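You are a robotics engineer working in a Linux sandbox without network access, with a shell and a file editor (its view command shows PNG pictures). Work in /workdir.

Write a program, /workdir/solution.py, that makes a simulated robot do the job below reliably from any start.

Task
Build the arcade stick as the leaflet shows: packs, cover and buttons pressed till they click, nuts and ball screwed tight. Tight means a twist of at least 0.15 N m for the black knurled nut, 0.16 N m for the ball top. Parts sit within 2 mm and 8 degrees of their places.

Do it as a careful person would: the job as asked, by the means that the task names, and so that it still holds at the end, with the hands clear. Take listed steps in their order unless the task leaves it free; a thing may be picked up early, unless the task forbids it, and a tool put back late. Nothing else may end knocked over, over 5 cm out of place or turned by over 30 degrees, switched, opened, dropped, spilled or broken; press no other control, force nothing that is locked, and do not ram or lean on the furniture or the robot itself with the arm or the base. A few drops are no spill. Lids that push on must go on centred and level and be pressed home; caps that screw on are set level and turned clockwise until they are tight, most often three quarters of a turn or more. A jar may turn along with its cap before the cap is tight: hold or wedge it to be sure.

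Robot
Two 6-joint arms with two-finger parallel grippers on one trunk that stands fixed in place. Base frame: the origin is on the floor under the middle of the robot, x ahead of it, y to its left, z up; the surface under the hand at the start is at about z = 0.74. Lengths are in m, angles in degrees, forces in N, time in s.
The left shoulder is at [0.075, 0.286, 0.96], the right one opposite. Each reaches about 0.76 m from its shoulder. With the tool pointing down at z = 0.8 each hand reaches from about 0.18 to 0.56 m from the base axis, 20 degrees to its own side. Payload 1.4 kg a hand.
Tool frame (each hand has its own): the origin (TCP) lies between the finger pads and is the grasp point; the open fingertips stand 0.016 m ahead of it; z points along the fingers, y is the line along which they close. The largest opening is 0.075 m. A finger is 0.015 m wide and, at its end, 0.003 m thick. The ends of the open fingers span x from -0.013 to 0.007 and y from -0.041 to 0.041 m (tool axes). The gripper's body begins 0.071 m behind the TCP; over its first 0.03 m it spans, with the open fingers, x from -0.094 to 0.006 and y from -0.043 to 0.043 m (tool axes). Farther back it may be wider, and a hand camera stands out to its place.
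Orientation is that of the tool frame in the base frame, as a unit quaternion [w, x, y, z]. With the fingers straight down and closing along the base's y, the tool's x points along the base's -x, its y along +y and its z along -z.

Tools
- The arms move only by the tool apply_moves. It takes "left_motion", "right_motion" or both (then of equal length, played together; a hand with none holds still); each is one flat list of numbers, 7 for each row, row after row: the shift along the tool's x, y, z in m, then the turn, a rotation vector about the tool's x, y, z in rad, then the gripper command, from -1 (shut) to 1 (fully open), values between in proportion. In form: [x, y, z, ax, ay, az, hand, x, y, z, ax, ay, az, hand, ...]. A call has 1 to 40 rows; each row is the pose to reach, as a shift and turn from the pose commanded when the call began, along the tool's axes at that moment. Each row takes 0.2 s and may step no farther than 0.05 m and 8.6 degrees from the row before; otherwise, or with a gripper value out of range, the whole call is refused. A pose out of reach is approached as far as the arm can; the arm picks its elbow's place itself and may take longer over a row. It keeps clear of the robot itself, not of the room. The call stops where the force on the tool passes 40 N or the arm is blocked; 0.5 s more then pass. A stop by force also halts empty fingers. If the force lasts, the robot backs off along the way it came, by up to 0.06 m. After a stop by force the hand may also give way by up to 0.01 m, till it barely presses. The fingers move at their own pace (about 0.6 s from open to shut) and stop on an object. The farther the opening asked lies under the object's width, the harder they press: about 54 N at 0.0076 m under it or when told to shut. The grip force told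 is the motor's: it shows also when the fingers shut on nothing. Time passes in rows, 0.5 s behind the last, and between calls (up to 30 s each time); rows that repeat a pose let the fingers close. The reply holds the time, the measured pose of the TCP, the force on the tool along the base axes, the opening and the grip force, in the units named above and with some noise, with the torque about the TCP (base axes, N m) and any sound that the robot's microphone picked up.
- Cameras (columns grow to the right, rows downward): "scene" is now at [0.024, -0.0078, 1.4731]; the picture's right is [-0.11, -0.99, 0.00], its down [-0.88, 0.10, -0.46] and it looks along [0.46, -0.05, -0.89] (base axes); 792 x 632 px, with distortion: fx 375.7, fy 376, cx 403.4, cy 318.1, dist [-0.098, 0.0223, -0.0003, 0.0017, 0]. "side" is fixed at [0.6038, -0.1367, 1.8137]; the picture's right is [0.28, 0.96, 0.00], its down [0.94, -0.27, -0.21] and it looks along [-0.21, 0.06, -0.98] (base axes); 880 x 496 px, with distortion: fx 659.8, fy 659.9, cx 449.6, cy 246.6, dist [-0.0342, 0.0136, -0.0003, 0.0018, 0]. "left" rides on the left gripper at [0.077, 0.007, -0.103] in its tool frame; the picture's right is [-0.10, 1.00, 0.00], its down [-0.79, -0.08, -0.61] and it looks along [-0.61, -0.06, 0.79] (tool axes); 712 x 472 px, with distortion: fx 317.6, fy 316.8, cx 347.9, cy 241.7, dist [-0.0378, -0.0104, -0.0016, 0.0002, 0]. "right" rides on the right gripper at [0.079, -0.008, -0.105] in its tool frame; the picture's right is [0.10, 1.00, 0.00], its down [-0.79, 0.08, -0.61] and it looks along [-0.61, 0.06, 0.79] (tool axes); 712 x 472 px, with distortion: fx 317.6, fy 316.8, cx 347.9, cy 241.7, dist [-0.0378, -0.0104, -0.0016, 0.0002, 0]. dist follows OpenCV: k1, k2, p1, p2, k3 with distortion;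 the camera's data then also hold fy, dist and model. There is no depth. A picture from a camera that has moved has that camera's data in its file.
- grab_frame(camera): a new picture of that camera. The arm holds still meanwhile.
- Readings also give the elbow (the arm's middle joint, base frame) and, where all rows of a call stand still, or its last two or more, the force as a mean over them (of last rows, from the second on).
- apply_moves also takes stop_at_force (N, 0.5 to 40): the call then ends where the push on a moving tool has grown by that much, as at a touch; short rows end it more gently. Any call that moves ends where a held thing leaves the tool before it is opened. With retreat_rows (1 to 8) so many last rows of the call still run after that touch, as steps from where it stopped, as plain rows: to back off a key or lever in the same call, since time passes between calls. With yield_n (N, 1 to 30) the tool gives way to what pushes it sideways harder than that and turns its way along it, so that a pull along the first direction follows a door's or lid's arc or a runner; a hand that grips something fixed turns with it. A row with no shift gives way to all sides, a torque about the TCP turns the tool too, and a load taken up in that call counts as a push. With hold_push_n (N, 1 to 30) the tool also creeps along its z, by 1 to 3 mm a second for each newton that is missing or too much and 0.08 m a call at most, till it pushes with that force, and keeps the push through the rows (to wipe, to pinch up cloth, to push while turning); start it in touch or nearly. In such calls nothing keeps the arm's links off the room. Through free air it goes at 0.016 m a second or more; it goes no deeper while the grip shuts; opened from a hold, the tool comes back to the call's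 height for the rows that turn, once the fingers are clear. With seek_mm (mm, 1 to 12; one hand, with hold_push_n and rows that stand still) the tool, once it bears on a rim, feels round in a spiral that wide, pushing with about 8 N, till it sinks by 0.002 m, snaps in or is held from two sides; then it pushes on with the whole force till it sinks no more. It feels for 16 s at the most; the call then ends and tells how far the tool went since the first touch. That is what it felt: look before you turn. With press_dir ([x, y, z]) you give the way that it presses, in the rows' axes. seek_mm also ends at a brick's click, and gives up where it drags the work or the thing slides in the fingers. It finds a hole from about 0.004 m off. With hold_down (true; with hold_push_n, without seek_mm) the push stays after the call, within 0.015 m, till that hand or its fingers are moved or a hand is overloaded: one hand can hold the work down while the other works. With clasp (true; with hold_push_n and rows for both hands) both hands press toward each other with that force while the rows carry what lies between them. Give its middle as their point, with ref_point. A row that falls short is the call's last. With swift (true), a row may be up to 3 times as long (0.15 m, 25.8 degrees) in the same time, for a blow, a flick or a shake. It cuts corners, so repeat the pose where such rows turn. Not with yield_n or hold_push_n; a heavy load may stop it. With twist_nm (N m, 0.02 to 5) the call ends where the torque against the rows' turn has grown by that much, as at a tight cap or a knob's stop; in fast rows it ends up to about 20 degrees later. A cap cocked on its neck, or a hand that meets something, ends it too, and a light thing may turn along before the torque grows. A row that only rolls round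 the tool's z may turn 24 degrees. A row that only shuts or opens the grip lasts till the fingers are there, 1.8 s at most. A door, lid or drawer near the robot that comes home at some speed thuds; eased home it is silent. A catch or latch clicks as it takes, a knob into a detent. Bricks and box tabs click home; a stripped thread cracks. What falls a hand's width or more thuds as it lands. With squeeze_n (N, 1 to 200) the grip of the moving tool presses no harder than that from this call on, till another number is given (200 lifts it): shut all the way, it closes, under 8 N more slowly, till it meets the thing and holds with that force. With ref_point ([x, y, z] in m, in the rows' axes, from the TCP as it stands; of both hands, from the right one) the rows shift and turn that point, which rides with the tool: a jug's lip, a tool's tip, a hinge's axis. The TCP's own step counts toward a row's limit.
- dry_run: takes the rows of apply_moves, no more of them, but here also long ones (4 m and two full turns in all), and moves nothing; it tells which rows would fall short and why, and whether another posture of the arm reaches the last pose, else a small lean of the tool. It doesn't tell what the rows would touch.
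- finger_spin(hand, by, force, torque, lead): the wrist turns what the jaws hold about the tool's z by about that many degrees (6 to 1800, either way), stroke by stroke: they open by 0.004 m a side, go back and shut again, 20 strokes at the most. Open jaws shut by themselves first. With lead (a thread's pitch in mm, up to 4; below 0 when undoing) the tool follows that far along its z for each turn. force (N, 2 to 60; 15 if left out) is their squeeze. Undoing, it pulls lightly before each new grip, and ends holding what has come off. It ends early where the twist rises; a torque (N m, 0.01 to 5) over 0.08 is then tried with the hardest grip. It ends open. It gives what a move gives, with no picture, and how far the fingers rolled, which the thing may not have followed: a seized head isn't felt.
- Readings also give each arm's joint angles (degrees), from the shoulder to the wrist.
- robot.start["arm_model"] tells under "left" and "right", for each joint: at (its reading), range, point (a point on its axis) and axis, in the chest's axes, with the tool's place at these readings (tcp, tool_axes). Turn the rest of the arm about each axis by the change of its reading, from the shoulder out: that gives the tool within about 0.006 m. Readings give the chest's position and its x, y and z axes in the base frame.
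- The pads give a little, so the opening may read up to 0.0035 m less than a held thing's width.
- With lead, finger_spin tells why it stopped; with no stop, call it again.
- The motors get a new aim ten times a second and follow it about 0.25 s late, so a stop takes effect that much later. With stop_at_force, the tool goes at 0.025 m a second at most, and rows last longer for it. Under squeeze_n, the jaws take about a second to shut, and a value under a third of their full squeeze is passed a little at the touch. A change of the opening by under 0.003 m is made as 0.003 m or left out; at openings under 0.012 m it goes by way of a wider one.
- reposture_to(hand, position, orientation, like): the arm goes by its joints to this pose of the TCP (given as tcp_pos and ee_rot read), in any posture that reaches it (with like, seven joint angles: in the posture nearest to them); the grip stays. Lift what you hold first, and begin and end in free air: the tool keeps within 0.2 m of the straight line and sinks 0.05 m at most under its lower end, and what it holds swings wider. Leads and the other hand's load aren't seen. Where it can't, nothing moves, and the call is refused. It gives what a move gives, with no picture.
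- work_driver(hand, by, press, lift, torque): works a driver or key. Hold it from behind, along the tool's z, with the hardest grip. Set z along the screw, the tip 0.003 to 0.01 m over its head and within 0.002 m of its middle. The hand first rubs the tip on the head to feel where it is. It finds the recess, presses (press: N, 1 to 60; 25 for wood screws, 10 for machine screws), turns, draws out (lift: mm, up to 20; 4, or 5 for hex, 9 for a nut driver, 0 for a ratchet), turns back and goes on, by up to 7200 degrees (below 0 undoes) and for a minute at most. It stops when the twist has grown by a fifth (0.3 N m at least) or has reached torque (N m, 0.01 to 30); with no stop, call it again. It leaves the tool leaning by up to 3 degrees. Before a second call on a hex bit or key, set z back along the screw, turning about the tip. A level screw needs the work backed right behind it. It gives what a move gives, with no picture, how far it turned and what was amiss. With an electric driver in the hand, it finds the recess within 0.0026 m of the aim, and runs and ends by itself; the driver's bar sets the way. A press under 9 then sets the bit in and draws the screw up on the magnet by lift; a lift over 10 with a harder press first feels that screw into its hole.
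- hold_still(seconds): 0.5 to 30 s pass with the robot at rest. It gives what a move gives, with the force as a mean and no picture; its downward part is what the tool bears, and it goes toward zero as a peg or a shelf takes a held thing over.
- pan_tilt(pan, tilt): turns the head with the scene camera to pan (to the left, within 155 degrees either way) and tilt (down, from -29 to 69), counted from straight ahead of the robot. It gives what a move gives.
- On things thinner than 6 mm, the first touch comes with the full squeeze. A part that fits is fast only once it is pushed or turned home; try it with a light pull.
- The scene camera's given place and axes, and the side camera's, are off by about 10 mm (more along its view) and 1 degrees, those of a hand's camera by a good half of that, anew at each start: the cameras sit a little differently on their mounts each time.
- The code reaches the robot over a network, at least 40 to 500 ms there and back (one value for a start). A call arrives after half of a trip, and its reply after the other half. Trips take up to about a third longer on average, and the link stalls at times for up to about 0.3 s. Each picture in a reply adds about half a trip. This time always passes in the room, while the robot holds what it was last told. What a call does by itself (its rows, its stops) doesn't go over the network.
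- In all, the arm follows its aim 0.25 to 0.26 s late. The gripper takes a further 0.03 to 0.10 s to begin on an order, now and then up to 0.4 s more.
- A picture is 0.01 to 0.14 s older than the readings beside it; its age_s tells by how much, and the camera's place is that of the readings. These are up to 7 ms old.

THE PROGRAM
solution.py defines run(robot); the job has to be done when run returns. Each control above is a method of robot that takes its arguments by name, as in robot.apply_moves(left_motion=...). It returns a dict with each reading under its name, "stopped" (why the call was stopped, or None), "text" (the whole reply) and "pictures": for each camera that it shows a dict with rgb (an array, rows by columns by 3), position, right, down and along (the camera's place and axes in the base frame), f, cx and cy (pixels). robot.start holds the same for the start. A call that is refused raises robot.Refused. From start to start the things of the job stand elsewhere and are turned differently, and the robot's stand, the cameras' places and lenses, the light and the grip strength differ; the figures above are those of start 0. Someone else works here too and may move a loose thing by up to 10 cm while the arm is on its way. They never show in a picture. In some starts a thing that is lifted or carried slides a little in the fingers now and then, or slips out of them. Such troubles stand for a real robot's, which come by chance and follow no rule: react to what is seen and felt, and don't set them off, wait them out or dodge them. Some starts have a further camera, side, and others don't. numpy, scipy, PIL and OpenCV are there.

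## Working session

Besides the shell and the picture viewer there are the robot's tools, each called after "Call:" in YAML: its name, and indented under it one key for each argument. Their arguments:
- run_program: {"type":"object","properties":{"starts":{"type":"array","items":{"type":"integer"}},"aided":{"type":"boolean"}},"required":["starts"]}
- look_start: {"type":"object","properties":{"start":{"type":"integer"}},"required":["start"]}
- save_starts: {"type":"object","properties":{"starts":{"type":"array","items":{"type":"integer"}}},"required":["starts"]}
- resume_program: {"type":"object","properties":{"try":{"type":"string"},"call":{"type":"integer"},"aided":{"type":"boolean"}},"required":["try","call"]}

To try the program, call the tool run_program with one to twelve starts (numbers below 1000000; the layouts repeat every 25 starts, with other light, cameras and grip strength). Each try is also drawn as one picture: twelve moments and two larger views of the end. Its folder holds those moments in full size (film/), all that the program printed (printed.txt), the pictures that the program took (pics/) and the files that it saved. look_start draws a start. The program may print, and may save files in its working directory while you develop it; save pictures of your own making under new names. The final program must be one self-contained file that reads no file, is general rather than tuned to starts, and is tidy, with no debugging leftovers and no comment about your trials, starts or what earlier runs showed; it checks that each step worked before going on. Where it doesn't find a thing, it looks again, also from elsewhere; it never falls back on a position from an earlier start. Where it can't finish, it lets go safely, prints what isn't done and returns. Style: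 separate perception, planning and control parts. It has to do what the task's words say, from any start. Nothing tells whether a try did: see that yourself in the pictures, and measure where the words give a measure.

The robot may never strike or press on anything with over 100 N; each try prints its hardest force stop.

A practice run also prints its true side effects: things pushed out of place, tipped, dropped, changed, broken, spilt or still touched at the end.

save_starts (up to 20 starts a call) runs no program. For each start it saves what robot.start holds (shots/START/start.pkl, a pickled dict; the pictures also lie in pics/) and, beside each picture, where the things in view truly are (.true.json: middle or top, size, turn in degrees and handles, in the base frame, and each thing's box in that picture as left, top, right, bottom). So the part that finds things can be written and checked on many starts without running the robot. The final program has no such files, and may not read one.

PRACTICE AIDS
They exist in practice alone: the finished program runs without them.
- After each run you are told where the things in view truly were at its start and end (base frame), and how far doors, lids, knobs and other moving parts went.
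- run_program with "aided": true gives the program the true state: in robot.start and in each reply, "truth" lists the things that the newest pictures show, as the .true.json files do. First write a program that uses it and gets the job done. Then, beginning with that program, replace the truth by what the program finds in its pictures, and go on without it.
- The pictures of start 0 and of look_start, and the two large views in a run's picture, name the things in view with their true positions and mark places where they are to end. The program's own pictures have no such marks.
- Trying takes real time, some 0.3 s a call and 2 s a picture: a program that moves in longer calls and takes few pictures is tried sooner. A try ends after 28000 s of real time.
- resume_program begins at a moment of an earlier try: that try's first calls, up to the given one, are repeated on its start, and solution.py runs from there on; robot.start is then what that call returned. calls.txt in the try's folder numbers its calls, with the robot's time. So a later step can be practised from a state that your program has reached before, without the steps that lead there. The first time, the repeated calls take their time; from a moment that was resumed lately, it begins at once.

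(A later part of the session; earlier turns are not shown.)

```bash
cd /workdir; cat src/c_shapes.py src/d_things.py
```

```text
# ======================================================================================================================
# Shapes
# ======================================================================================================================

BRIGHT = np.ones(3) / 3
SMOOTH, CREASE, MARK = range(3)
EDGE = np.dtype([("point", float, 3), ("tangent", float, 3), ("outward", float, 3), ("faces", float, (2, 3)),
                 ("tint", float, 3), ("sort", int), ("piece", int)])


def edge_samples(starts, ends, spacing, **fields):
    """Points along straight edges, each with the fields of its edge."""
    starts, ends = np.reshape(starts, (-1, 3)), np.reshape(ends, (-1, 3))
    counts = np.maximum(1, np.round(norm(ends - starts) / spacing)).astype(int)
    edges = np.zeros(len(starts), EDGE)
    edges["point"], edges["tangent"], edges["piece"] = starts, ends - starts, -1
    for name, value in fields.items():
        edges[name] = value
    edges = np.repeat(edges, counts)
    edges["point"] += edges["tangent"] * np.concatenate([(np.arange(n) + 0.5) / n for n in counts])[:, None]
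    edges["tangent"] = unit(edges["tangent"])
    return edges


def rectangle(half_x, half_y):
    return np.array([[1, 1], [-1, 1], [-1, -1], [1, -1]]) * [half_x, half_y]


def level(outline, z):
    return np.c_[outline, np.full(len(outline), z)] * MM


def mark(outline, z, tint, facing=1, spacing=3):
    """The border of a hole or label (mm) on a level face. `tint` weighs the colours that are stronger inside it."""
    starts = level(outline, z)
    ends = np.roll(starts, -1, 0)
    return edge_samples(starts, ends, spacing * MM, outward=unit(np.cross(ends - starts, Z)), faces=facing * Z,
                        tint=tint, sort=MARK)


class Piece:
    """A convex solid, given as level outlines from the bottom up."""

    def __init__(self, rings, is_round):
        self.rings, self.is_round = np.array(rings), is_round
        self.corners = self.rings.reshape(-1, 3)
        self.following = np.roll(self.rings, -1, 1)
        self.walls = unit(np.cross((self.following - self.rings)[:-1], np.diff(self.rings, axis=0)))
        self.normals = np.vstack([self.walls.reshape(-1, 3), Z, -Z])
        self.offsets = (self.corners @ self.normals.T).max(0)
        self.middle = (self.corners.max(0) + self.corners.min(0)) / 2
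        self.half = np.ptp(self.corners, axis=0) / 2

    def edges(self, spacing):
        cap = np.broadcast_to(Z, self.walls[:1].shape)
        tiers = np.concatenate([-cap, self.walls, cap])
        starts = np.concatenate([self.rings, self.rings[:-1]])
        ends = np.concatenate([self.following, self.rings[1:]])
        faces = np.concatenate([np.stack([tiers[:-1], tiers[1:]], -2),
                                np.stack([np.roll(self.walls, 1, 1), self.walls], -2)]).reshape(-1, 2, 3)
        sort = np.where(angle_between(faces[:, 0], faces[:, 1]) > 50, CREASE, SMOOTH)
        return edge_samples(starts, ends, spacing, faces=faces, outward=unit(faces.sum(1)), sort=sort)

    def crossing(self, eyes, points):
        """Whether each line of sight meets the solid, and at what share of the way to its point."""
        rate = (points - eyes) @ self.normals.T
        share = (self.offsets - 0.1 * MM - eyes @ self.normals.T) / np.where(abs(rate) < 1e-9, 1e-9, rate)
        enters, leaves = np.where(rate < 0, share, -np.inf).max(-1), np.where(rate > 0, share, np.inf).min(-1)
        return enters < leaves, enters

    def distance(self, points):
        """From the box or cylinder round the solid; below zero inside it."""
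        points = abs(points - self.middle)
        if self.is_round:
            beyond = np.stack([np.hypot(points[..., 0], points[..., 1]), points[..., 2]], -1) - self.half[1:]
        else:
            beyond = points - self.half
        return norm(np.maximum(beyond, 0)) + np.minimum(beyond.max(-1), 0)


class Globe(Piece):
    def distance(self, points):
        return norm(points) - norm(self.corners).max()


def lathe(*profile, sort=Piece):
    """A turned piece, from pairs of radius and height in mm."""
    return sort([level(circle(32) * radius, z) for radius, z in profile], True)


def ball(radius, foot):
    angles = np.linspace(np.arccos(-foot / radius), 174 * DEG, 14)
    return lathe(*zip(radius * np.sin(angles), -radius * np.cos(angles)), sort=Globe)


def rod(radius, bottom, top):
    return lathe((radius, bottom), (radius, top))


def block(length, width, bottom, top, at=(0, 0)):
    return Piece([level(rectangle(length / 2, width / 2) + at, z) for z in (bottom, top)], False)


class Shape:
    """Convex pieces and marks, with the edges that a camera can see of them."""

    def __init__(self, pieces, marks=(), tint=(0, 0, 0), spacing=3):
        self.pieces, self.tint = list(pieces), np.array(tint, float)
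        edges = [piece.edges(spacing * MM) for piece in self.pieces]
        for index, own in enumerate(edges):
            own["piece"] = index
        self.edges = np.concatenate(edges + list(marks))
        self.corners = np.vstack([piece.corners for piece in self.pieces] or [self.edges["point"]])
        self.radius = norm(self.corners).max()

    def untinted(self):
        shape = copy.copy(self)
        shape.tint = np.zeros(3)
        return shape

    def seen_from(self, eye):
        """The edges in view. Those of the outline take the shape's tint."""
        facing = dot(self.edges["faces"], (eye - self.edges["point"])[:, None]) > 0
        facing |= ~self.edges["faces"].any(-1)
        outline = facing[:, 0] != facing[:, 1]
        chosen = outline | (facing[:, 0] & (self.edges["sort"] != SMOOTH))
        edges, outline = self.edges[chosen], outline[chosen]
        hidden = np.zeros(len(edges), bool)
        for index, piece in enumerate(self.pieces if len(self.pieces) > 1 else ()):
            meets, share = piece.crossing(eye, edges["point"])
            meets &= edges["piece"] != index
            hidden |= meets & (share < 0.999)
            outline &= ~meets
        edges["tint"][outline] = self.tint
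        edges["sort"][outline] = MARK
        return edges[~hidden]

    def distance(self, points):
        return np.min([piece.distance(points) for piece in self.pieces], 0)

    def depth(self, frame):
        """How far the shape reaches below its origin when it is turned like `frame`."""
        return -(frame[..., 2, :3] @ self.corners.T).min(-1)


# ======================================================================================================================
# The hand and the things of the job (dimensions in mm)
# ======================================================================================================================

TABLE_TOP, MAT_TOP, WASHER_STAND_TOP, CASE_TOP = 0.740, 0.748, 0.7567, 0.798
FINGERTIP = 16 * MM
FINGER_RIDGE = np.array([[4.95, 2.79, 16.2], [5.09, 7.62, -11.25], [5.6, 22.1, -47.35]]) * MM
FINGER_BACK = np.array([[4.93, 0.06, 15.95], [-5.99, 0.1, 16.0], [-18.61, 0.08, 1.85], [-41.5, 1.57, -24.0]]) * MM


def finger_outline(opening):
    """The edges of the dark fingers that stand out against the room in the hand's own camera."""
    edges = []
    for side, (line, outward) in itertools.product((1, -1), ((FINGER_RIDGE, Y), (FINGER_BACK, -Y))):
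        line = (line + opening / 2 * Y) * [1, side, 1]
        edges.append(edge_samples(line[:-1], line[1:], 2.5 * MM, outward=side * outward, tint=-BRIGHT, sort=MARK))
    return Shape([], edges)


def hand_hulls(opening):
    """Convex pieces that cover the fingers and the gripper's body in the hand's own camera."""
    sections = [[(x, y, z) for x in (front, back) for y in (-0.3, thick)] for front, back, thick, z in
                ((5.3, -6.5, 3.1, 16.5), (5.5, -30, 7.9, -11), (9, -75, 30, -64))]
    fingers = [(np.vstack(sections[i:i + 2]) * MM + opening / 2 * Y) * [1, side, 1] for i in (0, 1) for side in (1, -1)]
    return fingers + [block(110, 130, -85, -58, at=(-43, 0)).corners]


def finger_spheres():
    """Spheres (x, y, z, radius) that fill the finger whose pad lies in the plane y = 0."""
    spheres = []
    for z in (14.6, 11, 6, 0, -7, -15, -25, -37, -50, -62):
        radius = np.interp(z, (-53, -11, 16), (24.7, 7.6, 2.8)) / 2
        front, back = 6 - radius, np.interp(z, (-62, -41, 2, 16), (-82, -57, -19, -6.5)) + radius
        spheres += [(x, radius, z, radius) for x in np.linspace(back, front, int((front - back) / (radius + 2.5)) + 2)]
    return np.array(spheres) * MM


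FINGER_SPHERES = finger_spheres()
BODY_SPHERES = np.array([(x, y, -88, 21) for x in (-79, -56, -33, -10) for y in (-33, -11, 11, 33)]
                        + [(-44, 0, -125, 44), (-44, 0, -175, 47), (-44, 0, -235, 52), (15, 0, -120, 17),
                           (45, 0, -115, 17), (78, 0, -104, 28)]) * MM


def hand_spheres(opening):
    finger = FINGER_SPHERES + [0, opening / 2, 0, 0]
    return np.vstack([finger, finger * [1, -1, 1, 1], BODY_SPHERES])


LARGE_HOLES = [(-4, -8), (10, -45), (10, -82), (4, -119), (-42, -8), (-28, -45), (-28, -82), (-34, -119)]
SMALL_HOLES = [(62, -45), (62, -82), (62, -119)]
BATTERY_BAY, ENCODER_BAY, COVER_PLACE, LEVER_HOLE = (62, 103), (62, 48), (62, 76.5), (-28, 92)
STUDS = [(14, 92), (-70, 92)]

CASE_HOLES = ([circle(24) * 15 + at for at in LARGE_HOLES] + [circle(24) * 12 + at for at in SMALL_HOLES]
              + [rectangle(21.6, 21.6) + LEVER_HOLE, rectangle(14.5, 24.5) + BATTERY_BAY, rectangle(14.5, 21.5) + ENCODER_BAY])
CASE_STRIPE, CASE_RIM = rectangle(2.1, 72) + (-75.8, -57.5), rectangle(95, 150)
CASE_FACE = Shape([], [*[mark(hole, 0, -BRIGHT, spacing=5) for hole in CASE_HOLES],
                       mark(CASE_STRIPE, 0, -Y, spacing=8), mark(CASE_RIM, 0, BRIGHT, spacing=8)])
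CASE_BODY = Shape([block(190, 300, -50, 0)])
CASE_STUDS = Shape([block(5, 5, 0, 12, at) for at in STUDS])
CASE_RAILS = [rectangle(20, 3) + (62, y) for y in (20, 133)]

# The bench, in the frame that the case has at first: the mat's and the table's outlines and what stands on them.
CASE_AREA, MAT_AREA, TABLE_AREA = np.array([[[-95, -150], [95, 150]], [[-176, -370], [124, 370]],
                                            [[-201, -555], [330, 485]]]) * MM
MAT = Shape([block(300, 740, -58, -50, (-26, 0))], tint=-BRIGHT, spacing=10)
TABLE = Shape([block(546, 1300, -100, -58, (72, -165))], spacing=100)
PEGS = Shape([block(6, 6, -50, -41, (-64, y)) for y in (195, 315)])
STAND_FOOT, STAND_PIN, STAND_POSE = Shape([rod(10, -50, -41.5)]), Shape([rod(5.5, -41.5, -37.5)]), shift(-0.064, 0.255)
CARD = Shape([block(12, 86, -50, -4, (120, 325))])
LEAFLET, LEAFLET_POSE = Shape([block(60, 424, -10, 305, (25, 0))], spacing=100), shift(0.135, 0, -0.05) @ turn(Y, 33)
LEAFLET_SIDES = Shape([], [edge_samples(level(rectangle(0, 212)[1:3], 5), level(rectangle(0, 212)[1:3], 90), 6 * MM,
                                        outward=[Y, -Y], tint=BRIGHT, sort=MARK)])
CHEST = Shape([block(320, 860, 800, 856), block(120, 120, 856, 1500)], spacing=100)
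SHOULDER, PARKED_ARM = Shape([rod(58, -100, 70)], spacing=100), Shape([rod(75, -80, 300)], spacing=100)
WHOLE_HAND = Shape([block(205, 125, -320, -60, (4, 0)), block(85, 95, -60, 16, (-32, 0))], spacing=100)


ANY_LEAN = np.arange(0, 360, 7.5)
CORNER_FIRST = np.add.outer([0, 90, 180, 270], np.arange(22.5, 68, 3.75)).ravel()


def pinch(bite, leans):
    """Poses of the tool whose fingertips pass the origin by `bite` mm, turned from pointing up by `leans`."""
    return turn(Y, leans) @ shift(0.3 * bite * MM, 0, bite * MM - FINGERTIP)


def pinches(height, bite, width, closings=np.eye(4), cost=0.0, leans=ANY_LEAN):
    """Grasps that shut on a point of a part's axis."""
    frames = shift(z=height * MM) @ products(closings, pinch(bite, leans))
    return [(frame, width * MM, cost) for frame in frames]


class Kind:
    """A sort of part: its shape, how it may be grasped, the spins that leave it as it was, and how it can rest."""

    def __init__(self, name, colour, shape, grasps, spins, rests, label=None, flips=np.eye(4)):
        self.name, self.colour, self.label, self.shape, self.rests = name, colour, label, shape, rests
        self.shape_over_case = shape.untinted() if colour == "white" else shape
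        self.period, self.is_round = 360 / spins, spins > 2
        self.spins = products(flips, turn(Z, np.arange(spins) * self.period))
        frames, widths, costs = map(np.array, zip(*grasps))
        free = np.ones(len(frames), bool)
        for width in np.unique(widths):
            spheres, chosen = hand_spheres(width + 2 * MM), widths == width
            free[chosen] = (shape.distance(carry(frames[chosen], spheres[:, :3])) - spheres[:, 3]).min(1) > 0
        self.grasps, self.widths, self.costs = frames[free], widths[free], costs[free]

    def turn_between(self, first, second):
        return gap(first @ self.spins, second)[1].min()


UPRIGHT, ON_END, ON_SIDE, UPSIDE_DOWN = np.eye(4), turn(Y, 90), turn(X, 90), turn(X, 180)
BOTH_WAYS, CROSSWISE, FLATWISE = turn(Z, [0, 180]), turn(Z, [90, 270]), turn(X, [90, 270])
TINTS = {name: np.array(tint) / 2 for name, tint in dict(
    red=(1, -0.6, -0.4), orange=(0.8, 0, -0.8), yellow=(0.45, 0.45, -0.9), green=(-0.7, 1, -0.3),
    blue=(-0.8, 0, 0.8), purple=(0.25, -0.9, 0.65), white=2 * BRIGHT).items()}


def button(colour, hole):
    pieces = [lathe((hole - 1.5, -14.5), (hole - 0.35, -12.6), (hole - 0.35, 6.5)), rod(hole + 1.45, 6.5, 9.6),
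              lathe((hole - 2.7, 9.6), (hole - 2.7, 12.6), (0.7 * hole - 2, 13.9), (2, 14.5))]
    grasps = pinches(8, 4, 2 * hole + 3) + pinches(8, 7, 2 * hole + 3, cost=-0.3)
    return Kind(f"{colour} button", colour, Shape(pieces, tint=TINTS[colour]), grasps, 24, [UPRIGHT, turn(Y, 85), UPSIDE_DOWN])


def pack(name, length, colour, stripe):
    shape = Shape([block(length - 0.3, 27.5, -9, 8.8)], [mark(rectangle(4, 11) + (length / 2 - 6.2, 0), 8.8, TINTS[stripe])],
                  TINTS[colour])
    grasps = (pinches(5, 3, 28, BOTH_WAYS) + pinches(5, 3, length, CROSSWISE, 0.5) + pinches(0, 4, 28, BOTH_WAYS, 0.5)
              + pinches(0, 4, length, CROSSWISE, 1) + pinches(0, 4, 18, FLATWISE, 1)
              + pinches(7.5, 1.5, length, CROSSWISE, 1, CORNER_FIRST))
    return Kind(name, colour, shape, grasps, 1, [UPRIGHT, ON_SIDE, inverse(ON_SIDE), UPSIDE_DOWN], stripe)


def bore(radius, z, facing=1):
    return mark(circle(16) * radius, z, -BRIGHT, facing)


BALL_RADIUS = 17.5
BATTERY = pack("battery pack", 48, "blue", "red")
ENCODER = pack("encoder", 42, "purple", "white")
COVER = Kind("bay cover", "black", Shape([block(120.6, 41.8, -7, 6.9)], spacing=4),
             [grasp for x in (0, -22, 22, -44, 44) for grasp in pinches(2, 4, 42, shift(x * MM), (x / 40) ** 2)], 2, [UPRIGHT])
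LEVER = Kind("lever unit", "grey",
             Shape([block(40, 40, -34.5, -8), block(104, 54, -8, -6), rod(4.55, -6, 25.3), rod(2.6, 25.3, 34.3)],
                   [mark(circle(12) * 3 + (x, 0), -6, -BRIGHT) for x in (-42, 42)], spacing=4),
             pinches(15, 9, 9, turn(Z, np.arange(0, 180, 15))), 2, [UPRIGHT])
NUT = Kind("knurled nut", "black",
           Shape([rod(6, -7, -3), lathe((10.2, -3), (10.9, -2), (10.9, 6), (10.2, 7))], [bore(2.5, 7), bore(2.5, -7, -1)]),
           pinches(2, 5, 22) + pinches(2, 3, 22, cost=0.5) + pinches(3, 1.5, 22, cost=1.5, leans=CORNER_FIRST),
           24, [UPRIGHT, ON_END, turn(Y, 42), UPSIDE_DOWN])
SLEEVE = Kind("shaft sleeve", "white", Shape([rod(6.85, -14.5, 14.5)], [bore(4.8, 14.5), bore(4.8, -14.5, -1)], BRIGHT),
              pinches(5, 7, 14) + pinches(0, 4, 14, cost=0.5) + pinches(0, 1.5, 14, cost=1, leans=CORNER_FIRST),
              24, [UPRIGHT, ON_END], flips=turn(X, [0, 180]))
WASHER = Kind("dust washer", "black", Shape([rod(19, -1, 1)], [mark(circle(16) * 7.5, 1, 0 * BRIGHT)]),
              pinches(0, 3.5, 38) + pinches(0, -0.3, 38, cost=3), 24, [UPRIGHT])
BALL = Kind("ball top", "red", Shape([ball(BALL_RADIUS, -17.1)], tint=TINTS["red"]),
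            pinches(0, 8, 35) + pinches(0, 8, 35, turn(X, [-40, -20, 20, 40]), 0.7), 24, [UPRIGHT, ON_END])
BUTTONS = {colour: button(colour, 15) for colour in ("red", "yellow", "green", "blue")}
BUTTONS.update({colour: button(colour, 12) for colour in ("white", "orange")})
SEARCH_ORDER = [(BALL, BUTTONS["red"]), (BATTERY, BUTTONS["blue"]), (ENCODER,), (BUTTONS["green"],), (BUTTONS["yellow"],),
                (BUTTONS["orange"],), (COVER,), (BUTTONS["white"],), (LEVER,), (NUT, WASHER), (SLEEVE,)]
LOOKALIKES = [(BALL, BUTTONS["red"]), (BATTERY, BUTTONS["blue"]), (NUT, WASHER), (SLEEVE, BUTTONS["white"])]


@dataclass
class Snap:
    """A part that is pushed home till it clicks: while it is held, or afterwards with the fingertips."""
    force: float
    while_held: bool = False


@dataclass
class Thread:
    """A part that is screwed on by about `length` degrees, till it withstands `twist` (N m), a good way above tight.

    The fingers take it at `height` on its axis with `bite` (mm). Under `squeeze` they slip before the thread strips.
    """
    length: float
    twist: float
    height: float
    bite: float
    width: float
    squeeze: float


class Step:
    """One part's place on the case, and heights above that place in mm: coming down, the part meets its counterpart at
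    `entry` and is safely in below `caught`; the hand aims as low as `lowest`, and lets go at `let_go`. The part may
    arrive tipped up by one of `tilts`."""

    def __init__(self, kind, at, z, entry, caught, lowest, let_go, fastening=None, yaw=0, tilts=(0,)):
        self.kind, self.fastening, self.tilts = kind, fastening, tilts
        self.seat = shift(at[0] * MM, at[1] * MM, z * MM) @ turn(Z, yaw)
        self.entry, self.caught, self.lowest, self.let_go = entry * MM, caught * MM, lowest * MM, let_go * MM

    def stages(self):
        """The heights through which the part is lowered, with a check at each."""
        top = self.entry + 4 * MM
        return np.linspace(top, self.lowest, int((top - self.lowest) / (11.5 * MM)) + 2)

    def arrivals(self):
        """The poses in which the part may be let go, tipped about its near lower edge."""
        hinge = carry(self.seat, self.kind.shape.corners).min(0)
        return shift(z=self.let_go) @ about(hinge, turn(Y, np.negative(self.tilts))) @ self.seat


LEAFLET_STEPS = [
    Step(BATTERY, BATTERY_BAY, 1, 8, 12, 2, 0, Snap(12, while_held=True), yaw=90),
    Step(ENCODER, ENCODER_BAY, 1, 8, 12, 2, 0, Snap(12, while_held=True), yaw=90),
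    Step(COVER, COVER_PLACE, 7, 10, 4.5, -2, 1, Snap(26), yaw=90, tilts=(0, 5, 10, 15)),
    Step(LEVER, LEVER_HOLE, 8, 27, 3.5, -3, 0),
    *[Step(NUT, at, 10, 9, 13, 2, 5, Thread(2200, 0.26, 2, 4, 22, 200)) for at in STUDS],
    Step(SLEEVE, LEVER_HOLE, 17, 40, 23, 10, 10),
    Step(WASHER, LEVER_HOLE, 4, 29, 20, 7, 7),
    Step(BALL, LEVER_HOLE, 51, 9, 13, 2, 6, Thread(2200, 0.25, 2, 9, 35, 25)),
    *[Step(BUTTONS[colour], at, -6.5, 21, 14, 10, 10, Snap(14)) for colour, at in zip(
        "white orange white red yellow green blue green blue red yellow".split(), SMALL_HOLES + LARGE_HOLES)]]
```

```bash
cd /workdir; cat src/g_world.py src/k_scout.py
```

```text
# ======================================================================================================================
# What is known of the bench
# ======================================================================================================================

@dataclass(eq=False)
class Part:
    """A part is loose, held or mounted. `views` are the close views of it where it lies; `unseen` are the directions
    in which a ball's bore may yet be; `turned` is how far the fingers have turned on it since it was mounted."""
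    kind: Kind
    frame: np.ndarray
    state: str = "loose"
    views: list = field(default_factory=list)
    support: float = 0.0
    setbacks: int = 0
    turned: float = 0.0
    is_fast: bool = False
    unseen: np.ndarray = field(default_factory=lambda: spread_directions(500))


@dataclass
class Obstacle:
    """Surfaces are exactly known and may be approached closely; all else is better given room."""
    shape: Shape
    frame: np.ndarray
    margin: float = 1.5 * MM
    is_surface: bool = False

    def __post_init__(self):
        corners = carry(self.frame, self.shape.corners)
        self.low, self.high, self.inward = corners.min(0), corners.max(0), inverse(self.frame)


def inside_by(area, points):
    """How far points lie inside a rectangle; below zero outside it."""
    return np.minimum(points[..., :2] - area[0], area[1] - points[..., :2]).min(-1)


class World:
    """The bench is placed by where the case is first found. The case itself may get pushed about on it."""

    def __init__(self):
        self.bench, self.case, self.leaflet, self.washer_place = None, None, None, None
        self.grounds, self.props, self.parts, self.blanks, self.last_places, self.raised_hands = [], [], [], [], {}, {}

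    def set_bench(self, case):
        self.bench, self.case, self.leaflet, stand = case, case, case @ LEAFLET_POSE, case @ STAND_POSE
        self.washer_place = place_of(stand) * [1, 1, 0] + WASHER_STAND_TOP * Z
        self.grounds = [Obstacle(MAT, case, 1 * MM, True), Obstacle(TABLE, case, 1 * MM, True), Obstacle(STAND_FOOT, stand)]
        self.props = [Obstacle(PEGS, case), Obstacle(CARD, case, 2 * MM), Obstacle(STAND_PIN, stand)]

    def move_case(self, case):
        say("CASE MOVED", offset_of(case, self.case) / PU, offset_of(case, self.bench) / PU)  # dev
        for part in self.parts:
            if part.state == "mounted":
                part.frame = case @ inverse(self.case) @ part.frame
        self.case = case

    def uprights(self):
        """What stands up from the bench, the case first."""
        if self.case is None:
            return []
        return [Obstacle(CASE_BODY, self.case, 1 * MM, True), Obstacle(CASE_STUDS, self.case),
                Obstacle(LEAFLET, self.leaflet, 5 * MM), *self.props]

    def on_bench(self, points):
        return carry(inverse(self.bench), points)

    def inside_case(self, points):
        return inside_by(CASE_AREA, carry(inverse(self.case), points))

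    def obstacles(self, hand=None, but=None):
        found = [Obstacle(part.kind.shape, part.frame) for part in self.parts if part is not but and part.state != "held"]
        for other in SIDES:
            if hand not in (None, other):
                found.append(Obstacle(PARKED_ARM, pose(place=shoulder_of(other)), 20 * MM))
                if other in self.raised_hands:
                    found.append(Obstacle(WHOLE_HAND, self.raised_hands[other], 12 * MM))
        return self.grounds + self.uprights() + found

    def floor(self, point):
        """The height of what lies under a point."""
        if self.inside_case(point) > 0:
            return CASE_TOP
        if norm((point - self.washer_place)[:2]) < 6 * MM:
            return WASHER_STAND_TOP
        return MAT_TOP if inside_by(MAT_AREA, self.on_bench(point)) > 0 else TABLE_TOP

    def resting(self, kind, attitude, point):
        """The pose of a part that is turned so and rests on what lies under the point."""
        return pose(attitude[:3, :3], np.r_[point[:2], self.floor(point) + kind.shape.depth(attitude)])

    def at_mat_edge(self, kind, point):
        return abs(inside_by(MAT_AREA, self.on_bench(point))) < kind.shape.radius + 8 * MM

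    def stands_plainly(self, part):
        return part.kind is not BALL and part.frame[2, 2] > 0.998 and not self.at_mat_edge(part.kind, place_of(part.frame))

    def stretches(self):
        """Places whose surroundings together cover the table, the far ones first."""
        places = grid((0.19, 0.03, -0.13), np.linspace(0.4, -0.46, 6), [0.0]).reshape(3, 6, 3)
        places[1] = places[1, ::-1]
        return carry(self.bench, places.reshape(-1, 3))

    def loose_parts(self):
        return [part for part in self.parts if part.state == "loose"]

    def lose(self, part):
        self.parts.remove(part)
        self.last_places[part.kind] = place_of(part.frame)

    def forget_loose_parts(self):
        self.parts, self.blanks = [part for part in self.parts if part.state != "loose"], []

    def parts_at(self, point):
        return [part for part in self.parts
                if part.state != "held" and part.kind.shape.distance(carry(inverse(part.frame), point)) < 2 * MM]

    def is_blank(self, kind, point):
        """Whether a close look has shown that no such part is there."""
        return any(other is kind and norm(place - point) < 0.015 for other, place in self.blanks)

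    def lacking(self, parts):
        """The kinds that the leaflet calls for beyond the given parts."""
        return list((Counter(step.kind for step in LEAFLET_STEPS) - Counter(part.kind for part in parts)).elements())

    def lookalikes(self, kind):
        unmounted = self.lacking(part for part in self.parts if part.state == "mounted")
        return [kind] + [other for group in LOOKALIKES if kind in group for other in group
                         if other is not kind and other in unmounted]

    def hulls(self, but=None, unchecked=True):
        """The corners of each convex piece of the parts."""
        return [carry(part.frame, piece.corners) for part in self.parts for piece in part.kind.shape.pieces
                if part is not but and (unchecked or part.views or part.state != "loose")]


# ======================================================================================================================
# The job: finding the case and the parts
# ======================================================================================================================

HEAD_POSES = [(0, 58), (15, 52), (-15, 52), (0, 66)]
CLOSE_VIEW, WIDE_VIEW = 0.155, 0.26


class Crew:
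    """The two hands. One works while the other keeps out of its way."""

    def __init__(self, robot, world):
        self.hands = {name: Hand(robot, name, world) for name in SIDES}
        self.planners = {name: hand.planner for name, hand in self.hands.items()}

    def use(self, name):
        for other in self.hands.values():
            if other.name != name:
                other.park()
        return self.hands.get(name)

    def park(self):
        self.use(None)

    def recover(self):
        for hand in self.hands.values():
            if not hand.is_parked():
                hand.recover()

    def other(self, hand):
        return next(other for other in self.hands.values() if other is not hand)

    def holder(self):
        return next((hand for hand in self.hands.values() if hand.part is not None), None)

    def best(self, propose, what):
        """The hand that has the better proposal, and its pose."""
        choice = min((propose(hand) for hand in self.hands.values()), key=cost_of)
        if not np.isfinite(choice.cost):
            raise Mishap(f"no hand can {what}")
        return self.use(choice.hand), choice.tool


class Scout:
    """Keeps the world up to date: it takes pictures where they are needed."""

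    def __init__(self, robot, world, crew):
        self.robot, self.world, self.crew = robot, world, crew
        self.head_poses = itertools.cycle(HEAD_POSES)

    def scene_picture(self):
        """A picture of the whole bench, with its camera placed by the case. The first one tells where the case is."""
        self.crew.park()
        for pan, tilt in itertools.islice(self.head_poses, len(HEAD_POSES)):
            self.robot.pan_tilt(pan=pan, tilt=tilt)
            picture = Picture(self.robot.grab_frame(camera="scene")["pictures"]["scene"])
            guess = search_case(picture, picture.free, shift(0.475, 0, CASE_TOP), 0.25, range(-6, 7, 3))
            fit = fit_pose(CASE_FACE, [(picture, picture.free)], guess, belief(15, 1), reaches=(3, 2, 2))
            say("case", place_of(fit.frame) / MM, "support %.2f" % fit.support)  # dev
            if self.world.case is None and fit.support > 0.4:
                self.world.set_bench(standing(fit.frame))
                note("case", case=self.world.case)  # dev
            if self.world.case is not None and gap(fit.frame, self.world.case)[0] < 0.05:
                picture.camera = self.world.case @ inverse(fit.frame) @ picture.camera
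                self.world.leaflet = find_leaflet(picture, self.world.bench)
                note("scene", picture=picture)  # dev
                return picture
        raise Mishap("the case was not found")

    def find_parts_afresh(self):
        picture = self.scene_picture()
        self.world.forget_loose_parts()
        find_parts(self.world, picture, self.world.lacking(self.world.parts), 0.15)

    def survey(self):
        """Finds the case and the parts roughly, and calibrates each arm on the case."""
        self.find_parts_afresh()
        for name in SIDES:
            hand = self.crew.use(name)
            for posture in hand.planner.practice_views(hand.arm.joints, 6):
                hand.go_by_joints(posture)
                hand.look()
            if len(hand.calibration.sightings) < 4:
                raise Mishap(f"the {name} hand's camera did not find the case")

    def face(self, target, distance, slant, avoid=(), but=None):
        """Brings the camera of the handier hand to bear on a point."""
        hand, tool = self.crew.best(lambda hand: hand.planner.viewpoint(target, hand.arm.joints, distance, slant, Z, avoid, but),
                                    "look there")
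        hand.go(tool, FULL_OPENING)
        return hand

    def check_case(self):
        self.face(place_of(self.world.case), WIDE_VIEW, 15).look(case_in_doubt=True)

    def examine(self, picture, part):
        """Brings a loose part and its neighbours up to date from a close view; tells whether the part is there."""
        overview = Overview(self.world, picture)
        there = identify(overview, part)
        for other in self.world.loose_parts():
            if other is not part and not other.views and other in self.world.parts and shows_well(picture, other, part):
                if not identify(overview, other) and other.support < 0.4:
                    self.world.parts.remove(other)
        return there

    def inspect(self, part):
        """Looks at a loose part from close by, and again from elsewhere unless it plainly stands there."""
        part.views, eyes, misses = [], [], 0
        while misses < 2 and len(part.views) < 2:
            picture = self.face(place_of(part.frame), CLOSE_VIEW + part.kind.shape.radius, 28, eyes, part).look()
            eyes.append(picture.eye)
            if not self.examine(picture, part):
                misses += 1
            elif self.world.stands_plainly(part):
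                break
        if not part.views:
            self.world.blanks.append((part.kind, place_of(part.frame)))
            self.world.lose(part)

    def confirmed(self, kind, seat):
        """Inspects the loose parts that may be of this kind, till one is."""
        while True:
            candidates = [part for part in self.world.loose_parts()
                          if part.kind is kind or not part.views and part.kind in self.world.lookalikes(kind)]
            if not candidates:
                return None
            part = min(candidates, key=lambda part: (part.kind is not kind, part.setbacks, gap(part.frame, seat)[0]))
            self.inspect(part)
            if part.views and part.kind is kind:
                return part

    def search_pictures(self, kind):
        """Pictures of where such a part was last, of the whole bench, and of each stretch of it from close by."""
        last_places = [self.world.last_places.pop(kind)] if kind in self.world.last_places else []
        yield from self.wide_views(last_places)
        yield self.scene_picture(), 0.15
        yield from self.wide_views(self.world.stretches())

    def wide_views(self, places):
        for place in places:
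            try:
                yield self.face(np.r_[place[:2], self.world.floor(place)], WIDE_VIEW, 10).look(), 0.3
            except Mishap:
                self.crew.recover()

    def locate(self, kind, seat):
        """A loose part of this kind that has just been seen from close by."""
        part, pictures = self.confirmed(kind, seat), self.search_pictures(kind)
        while part is None:
            picture, least_score = next(pictures, (None, None))
            if picture is None:
                self.world.forget_loose_parts()
                raise Mishap(f"no {kind.name} was found")
            find_parts(self.world, picture, self.world.lacking(self.world.parts), least_score)
            part = self.confirmed(kind, seat)
        return part

    def show(self, hand):
        """Shows the held ball to the other hand's camera to find its bore; tells whether it was found."""
        viewer, part = self.crew.other(hand), hand.part
        for _ in range(3):
            showing = hand.planner.showing_pose(hand.in_hand, hand.arm.joints, hand.spheres())
            if showing.tool is None:
                break
            hand.go(showing.tool)
            part.frame, self.world.raised_hands[hand.name] = hand.load, hand.tool
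            view = viewer.planner.viewpoint(place_of(part.frame), viewer.arm.joints, 0.2, 20, -axis_of(part.frame))
            if view.tool is None:
                break
            viewer.go(view.tool, FULL_OPENING)
            picture = viewer.look()
            in_front = [hull for hull in hand.hulls()
                        if norm(hull.mean(0) - picture.eye) < norm(place_of(part.frame) - picture.eye) - 8 * MM]
            found = find_bore(part, picture, picture.without(in_front, 4), 10 * MM)
            hand.in_hand = pose((inverse(hand.tool) @ part.frame)[:3, :3], place_of(hand.in_hand))
            viewer.park()
            if found:
                return True
        return False
```

```bash
cd /workdir; cat src/l_job.py; cat dev/mk_nuts.py dev/lib.py
```

```text
# ======================================================================================================================
# The job: building
# ======================================================================================================================

ATTEMPTS = 10
NUDGES = np.array([(1, 0, 0), (-1, 0, 0), (0, 1, 0), (0, -1, 0)]) * 0.8 * MM
SEATED_WITHIN = 2.5 * MM
LEAST_SURETY = 0.25


class Builder:
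    def __init__(self, robot):
        self.robot, self.world = robot, World()
        self.crew = Crew(robot, self.world)
        self.scout = Scout(robot, self.world, self.crew)
        self.mounted, self.tries, self.nudges = {}, Counter(), itertools.cycle(NUDGES)

    def route(self, part, step):
        return Route(self.world, self.crew.planners, part, step)

    # Getting a part into the hand -------------------------------------------------------------------------------------

    def take(self, part, route):
        """Hovers over the part and looks at it afresh till the grasp stands; gives the hand that took it, and the grasp."""
        kind, grasp = part.kind, route.grasp()
        for _ in range(4):
            if grasp is None:
                break
            hand = self.crew.use(grasp.hand)
            say("take", kind.name, grasp.hand, "cost %.1f" % grasp.cost, "lean %.0f" % angle_between(axis_of(grasp.tool), -Z), "width", grasp.width, "skew", grasp.skew)  # dev
            hand.approach(grasp.tool, HOVER, grasp.opening)
            if not self.scout.examine(hand.look(), part) or part.kind is not kind:
                raise Mishap(f"the {kind.name} is no longer where it was")
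            planned, grasp = grasp, route.grasp(favoured=grasp)
            if grasp is not None and planned.is_like(grasp.hand, grasp.tool):
                hand.pick(part, grasp)
                return hand, grasp
        part.setbacks += 1
        raise Mishap(f"no hand can take the {kind.name}")

    def set_down(self, hand, route):
        choice = route.to_station(hand.name, inverse(hand.in_hand), hand.width)
        if not np.isfinite(choice.cost):
            choice = route.to_mat(hand.name, hand.spheres(hand.width + 2 * RELEASE_GAP))
        if not np.isfinite(choice.cost):
            raise Mishap(f"there is no room to set the {hand.part.kind.name} down")
        say("set down", place_of(choice.tool) / MM, "cost %.1f" % choice.cost, "lean %.0f" % angle_between(axis_of(choice.tool), -Z), "tilt %.0f" % angle_between(axis_of(choice.tool @ hand.in_hand), Z))  # dev
        hand.approach(choice.tool, 0.025)
        hand.glide(moved(choice.tool, -3 * MM * Z), step=4 * MM)
        hand.let_go("loose", hand.load)
        hand.rise()

    def empty_hands(self):
        hand = self.crew.holder()
        if hand is not None:
            self.crew.use(hand.name)
            self.set_down(hand, self.route(hand.part, next(step for step in LEAFLET_STEPS if step.kind is hand.part.kind)))

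    def fetch(self, step):
        """Gets a part for the step into a hand that can put it on its seat, if need be by way of the mat."""
        for _ in range(5):
            part = self.scout.locate(step.kind, self.world.case @ step.seat)
            route = self.route(part, step)
            hand, grasp = self.take(part, route)
            hand.check_hold()
            if not grasp.skew and (self.scout.show(hand) if step.kind is BALL else hand.surety > LEAST_SURETY):
                held = hand.name, inverse(hand.in_hand), hand.width
                cost = route.to_seat(*held).cost
                if cost < REGRASP_COST or cost < route.to_station(*held).cost:
                    return hand, route
            self.set_down(hand, route)
        raise Mishap(f"the {step.kind.name} could not be turned the right way")

    # Putting it on its seat -------------------------------------------------------------------------------------------

    def hover(self, hand, route, step):
        """Brings the part over its seat and sees how it sits in the fingers; gives the pose that it is to come down to."""
        for _ in range(3):
            choice = route.to_seat(hand.name, inverse(hand.in_hand), hand.width)
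            if not np.isfinite(choice.cost):
                break
            frame = moved(choice.tool @ hand.in_hand, -step.let_go * Z)
            say("hover", "cost %.1f" % choice.cost, "lean %.0f" % angle_between(axis_of(choice.tool), -Z))  # dev
            hand.approach(choice.tool, step.entry - step.let_go + 0.016)
            if hand.check_hold():
                return frame
        raise Mishap(f"the {step.kind.name} has slid in the fingers")

    def insert(self, hand, step, frame):
        """Lowers the held part into its seat; tells whether it went in."""
        fastening, heights, clicks = step.fastening, step.stages(), hand.arm.clicks
        for top, bottom in zip(heights, heights[1:]):
            hand.lower(frame, top, bottom)
            height = offset_of(hand.load, frame)[2]
            say("lowered", "to %.1f" % (bottom / MM), offset_of(hand.load, frame) / PU, hand.arm.reply[hand.name + "_wrist_force"])  # dev
            if height > bottom + 3.5 * MM:
                break
        if height > step.caught or not hand.has_width():
            return False
        if isinstance(fastening, Thread):
            hand.wind(hand.planner.first_stroke(hand.part, moved(frame, step.let_go * Z), hand.in_hand, hand.width + 2 * RELEASE_GAP))
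            return hand.is_held_down()
        if isinstance(fastening, Snap) and fastening.while_held:
            hand.push(fastening.force, clicks)
            return hand.arm.clicks > clicks
        return True

    def mount(self, step):
        hand, route = self.fetch(step)
        part, clicks = hand.part, hand.arm.clicks
        for nudge in (np.zeros(3), np.zeros(3), next(self.nudges)):
            frame = self.hover(hand, route, step)
            if self.insert(hand, step, moved(frame, nudge)):
                self.mounted[step], part.turned = part, 0.0
                hand.let_go("mounted", self.world.case @ step.seat)
                part.is_fast = isinstance(step.fastening, Snap) and hand.arm.clicks > clicks
                hand.rise(HOVER + step.entry / 2)
                return
            hand.rise(step.entry + 0.016 - offset_of(hand.load, frame)[2])
        raise Mishap(f"the {step.kind.name} did not go in")

    def unmount(self, step):
        part = self.mounted.pop(step)
        part.state, part.is_fast = "loose", False

    # Making it fast ---------------------------------------------------------------------------------------------------

    def press(self, part, step):
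        """Presses on the part with the shut fingertips till it clicks."""
        hand, tool = self.crew.best(lambda hand: hand.planner.pressing_pose(part, hand.arm.joints), f"press the {part.kind.name}")
        clicks = hand.arm.clicks
        say("press", hand.name, "lean %.0f" % angle_between(axis_of(tool), -Z))  # dev
        hand.approach(tool, step.let_go + 12 * MM, 0)
        hand.glide(moved(tool, (step.let_go + 7 * MM) * Z), settle=True)
        hand.glide(moved(tool, (step.let_go - 9 * MM) * Z), step=4 * MM)
        hand.push(step.fastening.force, clicks)
        part.is_fast = hand.arm.clicks > clicks
        hand.rise()

    def screw(self, part, thread):
        """Turns the part down its thread, stroke by stroke, till it has withstood the twist again and again."""
        hand, tools = self.crew.best(lambda hand: hand.planner.best_stroke(part, thread), f"turn the {part.kind.name}")
        opening, stops = thread.width * MM + 2 * STROKE_GAP, 0
        say("screw", hand.name, "sweep", STROKE_STEP * (len(tools) - 1), "lean %.0f" % angle_between(axis_of(tools[0]), -Z))  # dev
        hand.approach(tools[0], 0.045, opening)
        hand.look()
        hand.come_down(tools[0], 0.025, opening)
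        while not part.is_fast and part.turned < 2 * thread.length:
            angle, withstood = hand.stroke(tools, thread)
            part.turned, stops = part.turned + angle, stops + 1 if withstood else 0
            part.is_fast = stops >= (2 if part.turned > 0.8 * thread.length else 5)
            watch(hand, part)  # dev
        hand.grip(opening)
        hand.rise(0.045)
        self.scout.check_case()

    def is_seated(self, part, within=SEATED_WITHIN):
        """Looks whether the part lies on its seat, and from elsewhere if that is not plain."""
        eyes = []
        for _ in range(3):
            picture = self.scout.face(place_of(part.frame), CLOSE_VIEW + 0.015, 45, eyes, part).look()
            eyes.append(picture.eye)
            if height_on_seat(picture, part) < within:
                return True
        return False

    # The steps --------------------------------------------------------------------------------------------------------

    def take_stock(self, step):
        """Finds out how things stand after a mishap."""
        self.empty_hands()
        self.scout.check_case()
        if step in self.mounted and not self.is_seated(self.mounted[step], step.caught):
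            self.unmount(step)
        if self.tries[step] % 3 == 0:
            self.scout.find_parts_afresh()

    def carry_out(self, step):
        """Does one step of the leaflet, or what is left of it after a mishap."""
        self.tries[step] += 1
        if self.tries[step] > 1:
            self.take_stock(step)
        if step not in self.mounted:
            self.mount(step)
        part = self.mounted[step]
        if isinstance(step.fastening, Thread):
            self.screw(part, step.fastening)
        for _ in range(2):
            if isinstance(step.fastening, Snap) and not part.is_fast:
                self.press(part, step)
        if not (part.is_fast if isinstance(step.fastening, Snap) else self.is_seated(part)):
            self.unmount(step)
            raise Mishap(f"the {part.kind.name} is not home on its seat")
        if step.fastening and not part.is_fast:
            print(f"not sure: the {part.kind.name} is down on its seat, but the fingers slip before it feels tight")

    def persist(self, action, *arguments):
        """Takes an action up again after each mishap; tells whether it got done."""
        for _ in range(ATTEMPTS):
            try:
                action(*arguments)
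                return True
            except (Mishap, self.robot.Refused) as mishap:
                print(f"mishap: {mishap}")
                say("MISHAP", mishap)  # dev
                self.crew.recover()
        return False

    def build(self):
        steps = list(LEAFLET_STEPS)
        if self.persist(self.scout.survey):
            while steps and self.persist(self.carry_out, steps[0]):
                steps.pop(0)
        self.persist(self.empty_hands)
        self.persist(self.crew.park)
        print("not done: " + ", ".join(step.kind.name for step in steps) if steps else "The arcade stick is built.")


def run(robot):
    Builder(robot).build()
exec(open('/workdir/dev/lib.py').read())
G=[]; ims=[]; labs=[]
for d in DATA:
    r=dataset(d); W=r.W; P={}
    for k,c,t in r.truth:
        if k not in(NUT,SLEEVE) or k is SLEEVE and t['tilt']<4: continue
        views=[]
        for l in r.looks:
            if '014' in d:
                if l['call']>MOVED.get(d[-3:],1e9): break
                if not any(x['name']==t['name'] and norm(np.subtract(x['centre'],t['centre']))<.0015 and abs(x['tilt']-t['tilt'])<3 for x in r.truths.get(l['call'],[])): continue
            e=place_of(l['camera'])
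            if norm(e-c)>.235 or angle_between(e-c,Z)>55 or any(norm(e-place_of(v[0].camera))<.03 for v in views): continue
            p=P.setdefault(l['call'],None) or r.pic(l['call']); P[l['call']]=p
            ring=p.project(c+.017*np.c_[circle(8),np.zeros(8)]); up=[carry(o.frame,q.corners) for o in W.uprights() for q in o.shape.pieces]
            if p.is_free(ring,p.without(up,0)).mean()>.8: views.append((p,p.free))
        if not views: continue
        views=views[:6 if t['tilt']>3 else 2]; best=None
        for yaw in range(0,360,10) if t['tilt']>3 else [0]:
            f=pose(place=c)@turn(Z,yaw)@turn(Y,t['tilt']); s=np.mean([fit_pose(k.shape,[v],f,belief(1,1),reaches=(4,2,2)).evidence for v in views])
            if best is None or s>best[0]: best=s,f
        G.append(dict(d=d,s=r.s,kind=k.name,calls=[v[0].call for v in views],frame=best[1],tilt=t['tilt']))
        if t['tilt']>3 and k is NUT:
            for p,_ in views[:4]: half=int(.02/p.pixel_size(c)); ims.append(overlay(p,[(k.shape,best[1])],c,half,80/half)); labs.append('%s %d t%d'%(d[-3:],p.call,t['tilt']))
pickle.dump(G,open('dev/nuts.pkl','wb')); montage(ims,9,labels=labs)
print(len(G),sum(len(g['calls']) for g in G),[(g['s'],g['kind'][:1],g['tilt'],len(g['calls'])) for g in G if g['tilt']>3])
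import glob,pickle,time,sys,json
for f in sorted(glob.glob('/workdir/src/[a-h]_*.py')): exec(compile(open(f).read(),f,'exec'))
NOTES=[]
def note(tag,**kw): NOTES.append(dict(tag=tag,**kw))
PU=np.array([MM]*3+[DEG]*3); LOUD=[0]
def say(*a):
    if LOUD[0]: print(*a)
np.set_printoptions(precision=2,suppress=True,linewidth=190)
def quaternion_pose(place,w): return pose(Rotation.from_quat(np.roll(w,-1)).as_matrix(),place)
def overlay(pic,items,centre=None,half=60,sc=4,free=None):
    c=pic.project(place_of(items[0][1]) if centre is None else centre); x0,y0=np.round(c).astype(int)-half
    im=(255*(pic.rgb/255.)**.7).astype(np.uint8)
    if free is not None: im=np.where(free[...,None]>0,im,im//2+np.uint8([0,0,60]))
    im=cv2.warpAffine(im[...,::-1].copy(),np.array([[sc,0,-x0*sc],[0,sc,-y0*sc]],float),(int(2*half*sc),)*2,flags=cv2.INTER_CUBIC)
    for sh,fr in items:
        e,_,px,ac=pic.edge_lines(sh,fr)
        for u,k in zip(px,e['sort']): cv2.circle(im,tuple(np.round((u-[x0,y0])*sc).astype(int).tolist()),1,(255,0,255) if k==MARK else (255,255,0),-1)
    return im
def montage(ims,cols,out='v/a.png',labels=None):
    h=max(i.shape[0] for i in ims); w=max(i.shape[1] for i in ims); M=np.zeros(((len(ims)+cols-1)//cols*h,cols*w,3),np.uint8)
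    for k,im in enumerate(ims):
        if labels: im=cv2.putText(im.copy(),str(labels[k]),(3,14),0,0.45,(0,255,255),1)
        M[k//cols*h:k//cols*h+im.shape[0],k%cols*w:k%cols*w+im.shape[1]]=im
    cv2.imwrite(out,M)
class Run:
    def __init__(s,d):
        s.d=d if '/' in d else glob.glob('/workdir/runs/'+d+'*')[0]; s.L=pickle.load(open(s.d+'/log.pkl','rb'))
        s.files=sorted((f for f in glob.glob(s.d+'/pics/*.png') if not f.split('/')[-1].startswith('000')),key=lambda f:int(f.split('/')[-1].split('_')[0]))
        s.looks=[l for l in s.L if l['tag'] in('look','extra')]; s.truths={l['call']:l['truth'] for l in s.L if l['tag']=='truth'}; hf=[f for f in s.files if 'scene' not in f and 'side' not in f]
        for l,f in zip(s.looks,hf): l['file']=f
        s.looks=[l for l in s.looks if l['tag']=='look']; s.by={l['call']:l for l in s.looks}; s.scenes=[f for f in s.files if 'scene' in f]
    def raw(s,f):
        j=json.load(open(f[:-4]+'.json')); j['rgb']=cv2.imread(f)[...,::-1]; return Picture(j)
    def pic(s,call):
        l=s.by[min(s.by,key=lambda c:abs(c-call))]; p=s.raw(l['file']); p.camera=l['camera']; p.tool=l['tool']; p.call=p.number=l['call']; p.hand=l['hand']
        p.free=p.without([carry(p.tool,x) for x in hand_hulls(l['opening'])],3); return p
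    def fit(s,call): return [l for l in s.L if l['tag']=='fit' and l['call']==call][-1]
KINDS={k.name:k for k in (BATTERY,ENCODER,COVER,LEVER,NUT,SLEEVE,WASHER,BALL,*BUTTONS.values())}
TR=pickle.load(open('/workdir/dev/truth.pkl','rb'))
NAMES={'lever':LEVER,'sleeve':SLEEVE,'washer':WASHER,'battery':BATTERY,'encoder':ENCODER,'cover':COVER,'nut':NUT,'ball':BALL,**{c+' button':k for c,k in BUTTONS.items()}}
def kind_of(n): return [k for s,k in NAMES.items() if s in n][0]
DATA=sorted(glob.glob('/workdir/runs/01[124]_start*'))
def dataset(d):
    r=Run(d); r.s=int(d.split('start')[-1])%25; r.W=W=World(); C=[l for l in r.L if l["tag"]=="case"][0]["case"]; W.set_bench(C); T=TR[r.s]
    w=[t for t in T if 'washer' in t['name']][0]['centre']; M=W.case@inverse(shift(w[0]+.066,w[1]-.255,CASE_TOP))
    r.truth=[(kind_of(t['name']),carry(M,np.array(t['centre'])),t) for t in T]
    r.scene=p=r.raw(r.scenes[0]); g=search_case(p,p.free,W.case,.04,[0]); f=fit_pose(CASE_FACE,[(p,p.free)],g,belief(15,1),reaches=(3,2,2)); p.camera=W.case@inverse(f.frame)@p.camera; r.leaflet=find_leaflet(p,C); W.leaflet=r.leaflet
    return r
def to_mine(r):
    W=[l for l in r.L if l['tag']=='case'][0]['case']; s=int(r.d.split('start')[-1])%25; w=[t for t in TR[s] if 'washer' in t['name']][0]['centre']
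    return W@inverse(shift(w[0]+.066,w[1]-.255,CASE_TOP))
MOVED={'350':283,'354':594,'355':214,'356':163}
```

```bash
cd /workdir; cat dev/p2.sh; cat dev/t_replay.py; python3 dev/mk_nuts.py
```

```text
export OMP_NUM_THREADS=1 OPENBLAS_NUM_THREADS=1; s=$1; shift; (python3 $s 0 2 "$@" > /tmp/o0 2>&1 & python3 $s 1 2 "$@" > /tmp/o1 2>&1; wait); sort -s -n -k1,1 /tmp/o0 /tmp/o1
# usage: p2.sh t_replay.py RUNS KINDS(regex) [all]
exec(open('/workdir/dev/lib.py').read()); import re
OUT=[]; t0=time.time()
for d in [d for x in sys.argv[3].split(',') for d in sorted(glob.glob('/workdir/runs/'+x+'*'))][int(sys.argv[1])::int(sys.argv[2])]:
    r=Run(d); M=to_mine(r); W=World(); W.set_bench([l for l in r.L if l['tag']=='case'][0]['case']); chains=[]; last=None
    for l in r.L:
        if l['call']>MOVED.get(d[-3:],1e9): break
        if l['tag']!='fit' or not re.search(sys.argv[4],l['was']): continue
        if last is not None and last['number']==l['number'] and np.allclose(last['before'],l['before']): continue
        last=l; k=KINDS[l['was']]; p=r.pic(l['number'])
        part=next((q for f,q in chains[::-1] if l.get('had',l['views']-1)>0 and norm(place_of(f)-place_of(l['before']))<1e-9),None) or Part(k,l['before'])
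        W.parts=[part]; NOTES.clear(); ok=identify(Overview(W,p),part); chains.append((l['frame'],part)); n=[x for x in NOTES if x['tag']=='fit'][-1]
        T=[(norm(carry(M,np.array(t['centre']))-place_of(l['before'])),i,t) for i,t in enumerate(r.truths.get(l['number'],[])) if any(s in t['name'] for s in NAMES) and kind_of(t['name']) in W.lookalikes(k)]
        dd,_,t=min(T,default=(1,0,None)); o=dict(s=d[-3:],call=l['number'],was=k.name,kind=part.kind.name,ok=ok,score=n['score'],views=len(part.views),real=dd<.025,old=l['score'],frame=part.frame,listed=len(r.truths.get(l['number'],[])))
        if o['real']:
            tk=kind_of(t['name']); c=carry(M,np.array(t['centre'])); ti=angle_between(axis_of(part.frame),Z); ti=min(ti,180-ti) if tk is SLEEVE else ti; tt=min(t['tilt'],180-t['tilt']) if tk is SLEEVE else t['tilt']
            ye=0 if tk.is_round or tt>30 else (np.arctan2(part.frame[1,0],part.frame[0,0])/DEG-t['yaw']-{BATTERY:180,ENCODER:180,LEVER:90}.get(tk,0)+tk.period/2)%tk.period-tk.period/2
            o.update(true=tk.name,err=(place_of(part.frame)-c)/MM,tilt=ti,ttilt=tt,ye=ye); o['bad']=not ok or part.kind is not tk or norm(o['err'])>3.5 or abs(ye)>4 or tk is not BALL and abs(ti-tt)>8
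            if o['bad'] or len(sys.argv)>5: print(o['s'],o['call'],'BAD' if o['bad'] else '   ',k.name,'>',part.kind.name if part.kind is not k else '','TRUE '+tk.name if tk is not part.kind else '',ok,'v%d'%o['views'],'%.2f(%.2f)'%(o['score'],o['old']),o['err'],'tilt %.0f/%d yaw %.0f'%(ti,tt,ye),'slant %.0f'%angle_between(p.eye-c,Z))
        elif ok and o['listed']<16: print(o['s'],o['call'],'GHOST',k.name,'%.2f'%o['score'],place_of(part.frame)/MM,'%.0f'%(dd/MM))
        OUT.append(o)
pickle.dump(OUT,open('/tmp/replay%s.pkl'%sys.argv[1],'wb'))
R=[o for o in OUT if o['real']]; A=[o['score'] for o in OUT if not o['real'] and o['listed']<16]
print(999,len(R),'real',sum(o['bad'] for o in R),'bad; median err %.2f'%np.median([norm(o['err']) for o in R]),'absent scores',np.sort(A)[::-1][:12],'%.0fs'%(time.time()-t0))
63 132 [(2, 'k', 14, 2), (5, 'k', 15, 3), (6, 's', 90, 2), (9, 'k', 90, 2), (10, 'k', 43, 1), (11, 'k', 47, 3), (12, 's', 90, 2), (12, 'k', 50, 2), (12, 'k', 51, 1), (15, 'k', 15, 3), (18, 's', 90, 3), (19, 'k', 27, 4), (19, 'k', 43, 4), (21, 's', 90, 2), (23, 's', 90, 2), (24, 'k', 90, 3), (2, 'k', 14, 4), (5, 'k', 15, 6), (9, 'k', 90, 5), (10, 'k', 43, 6), (11, 'k', 47, 5)]
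```

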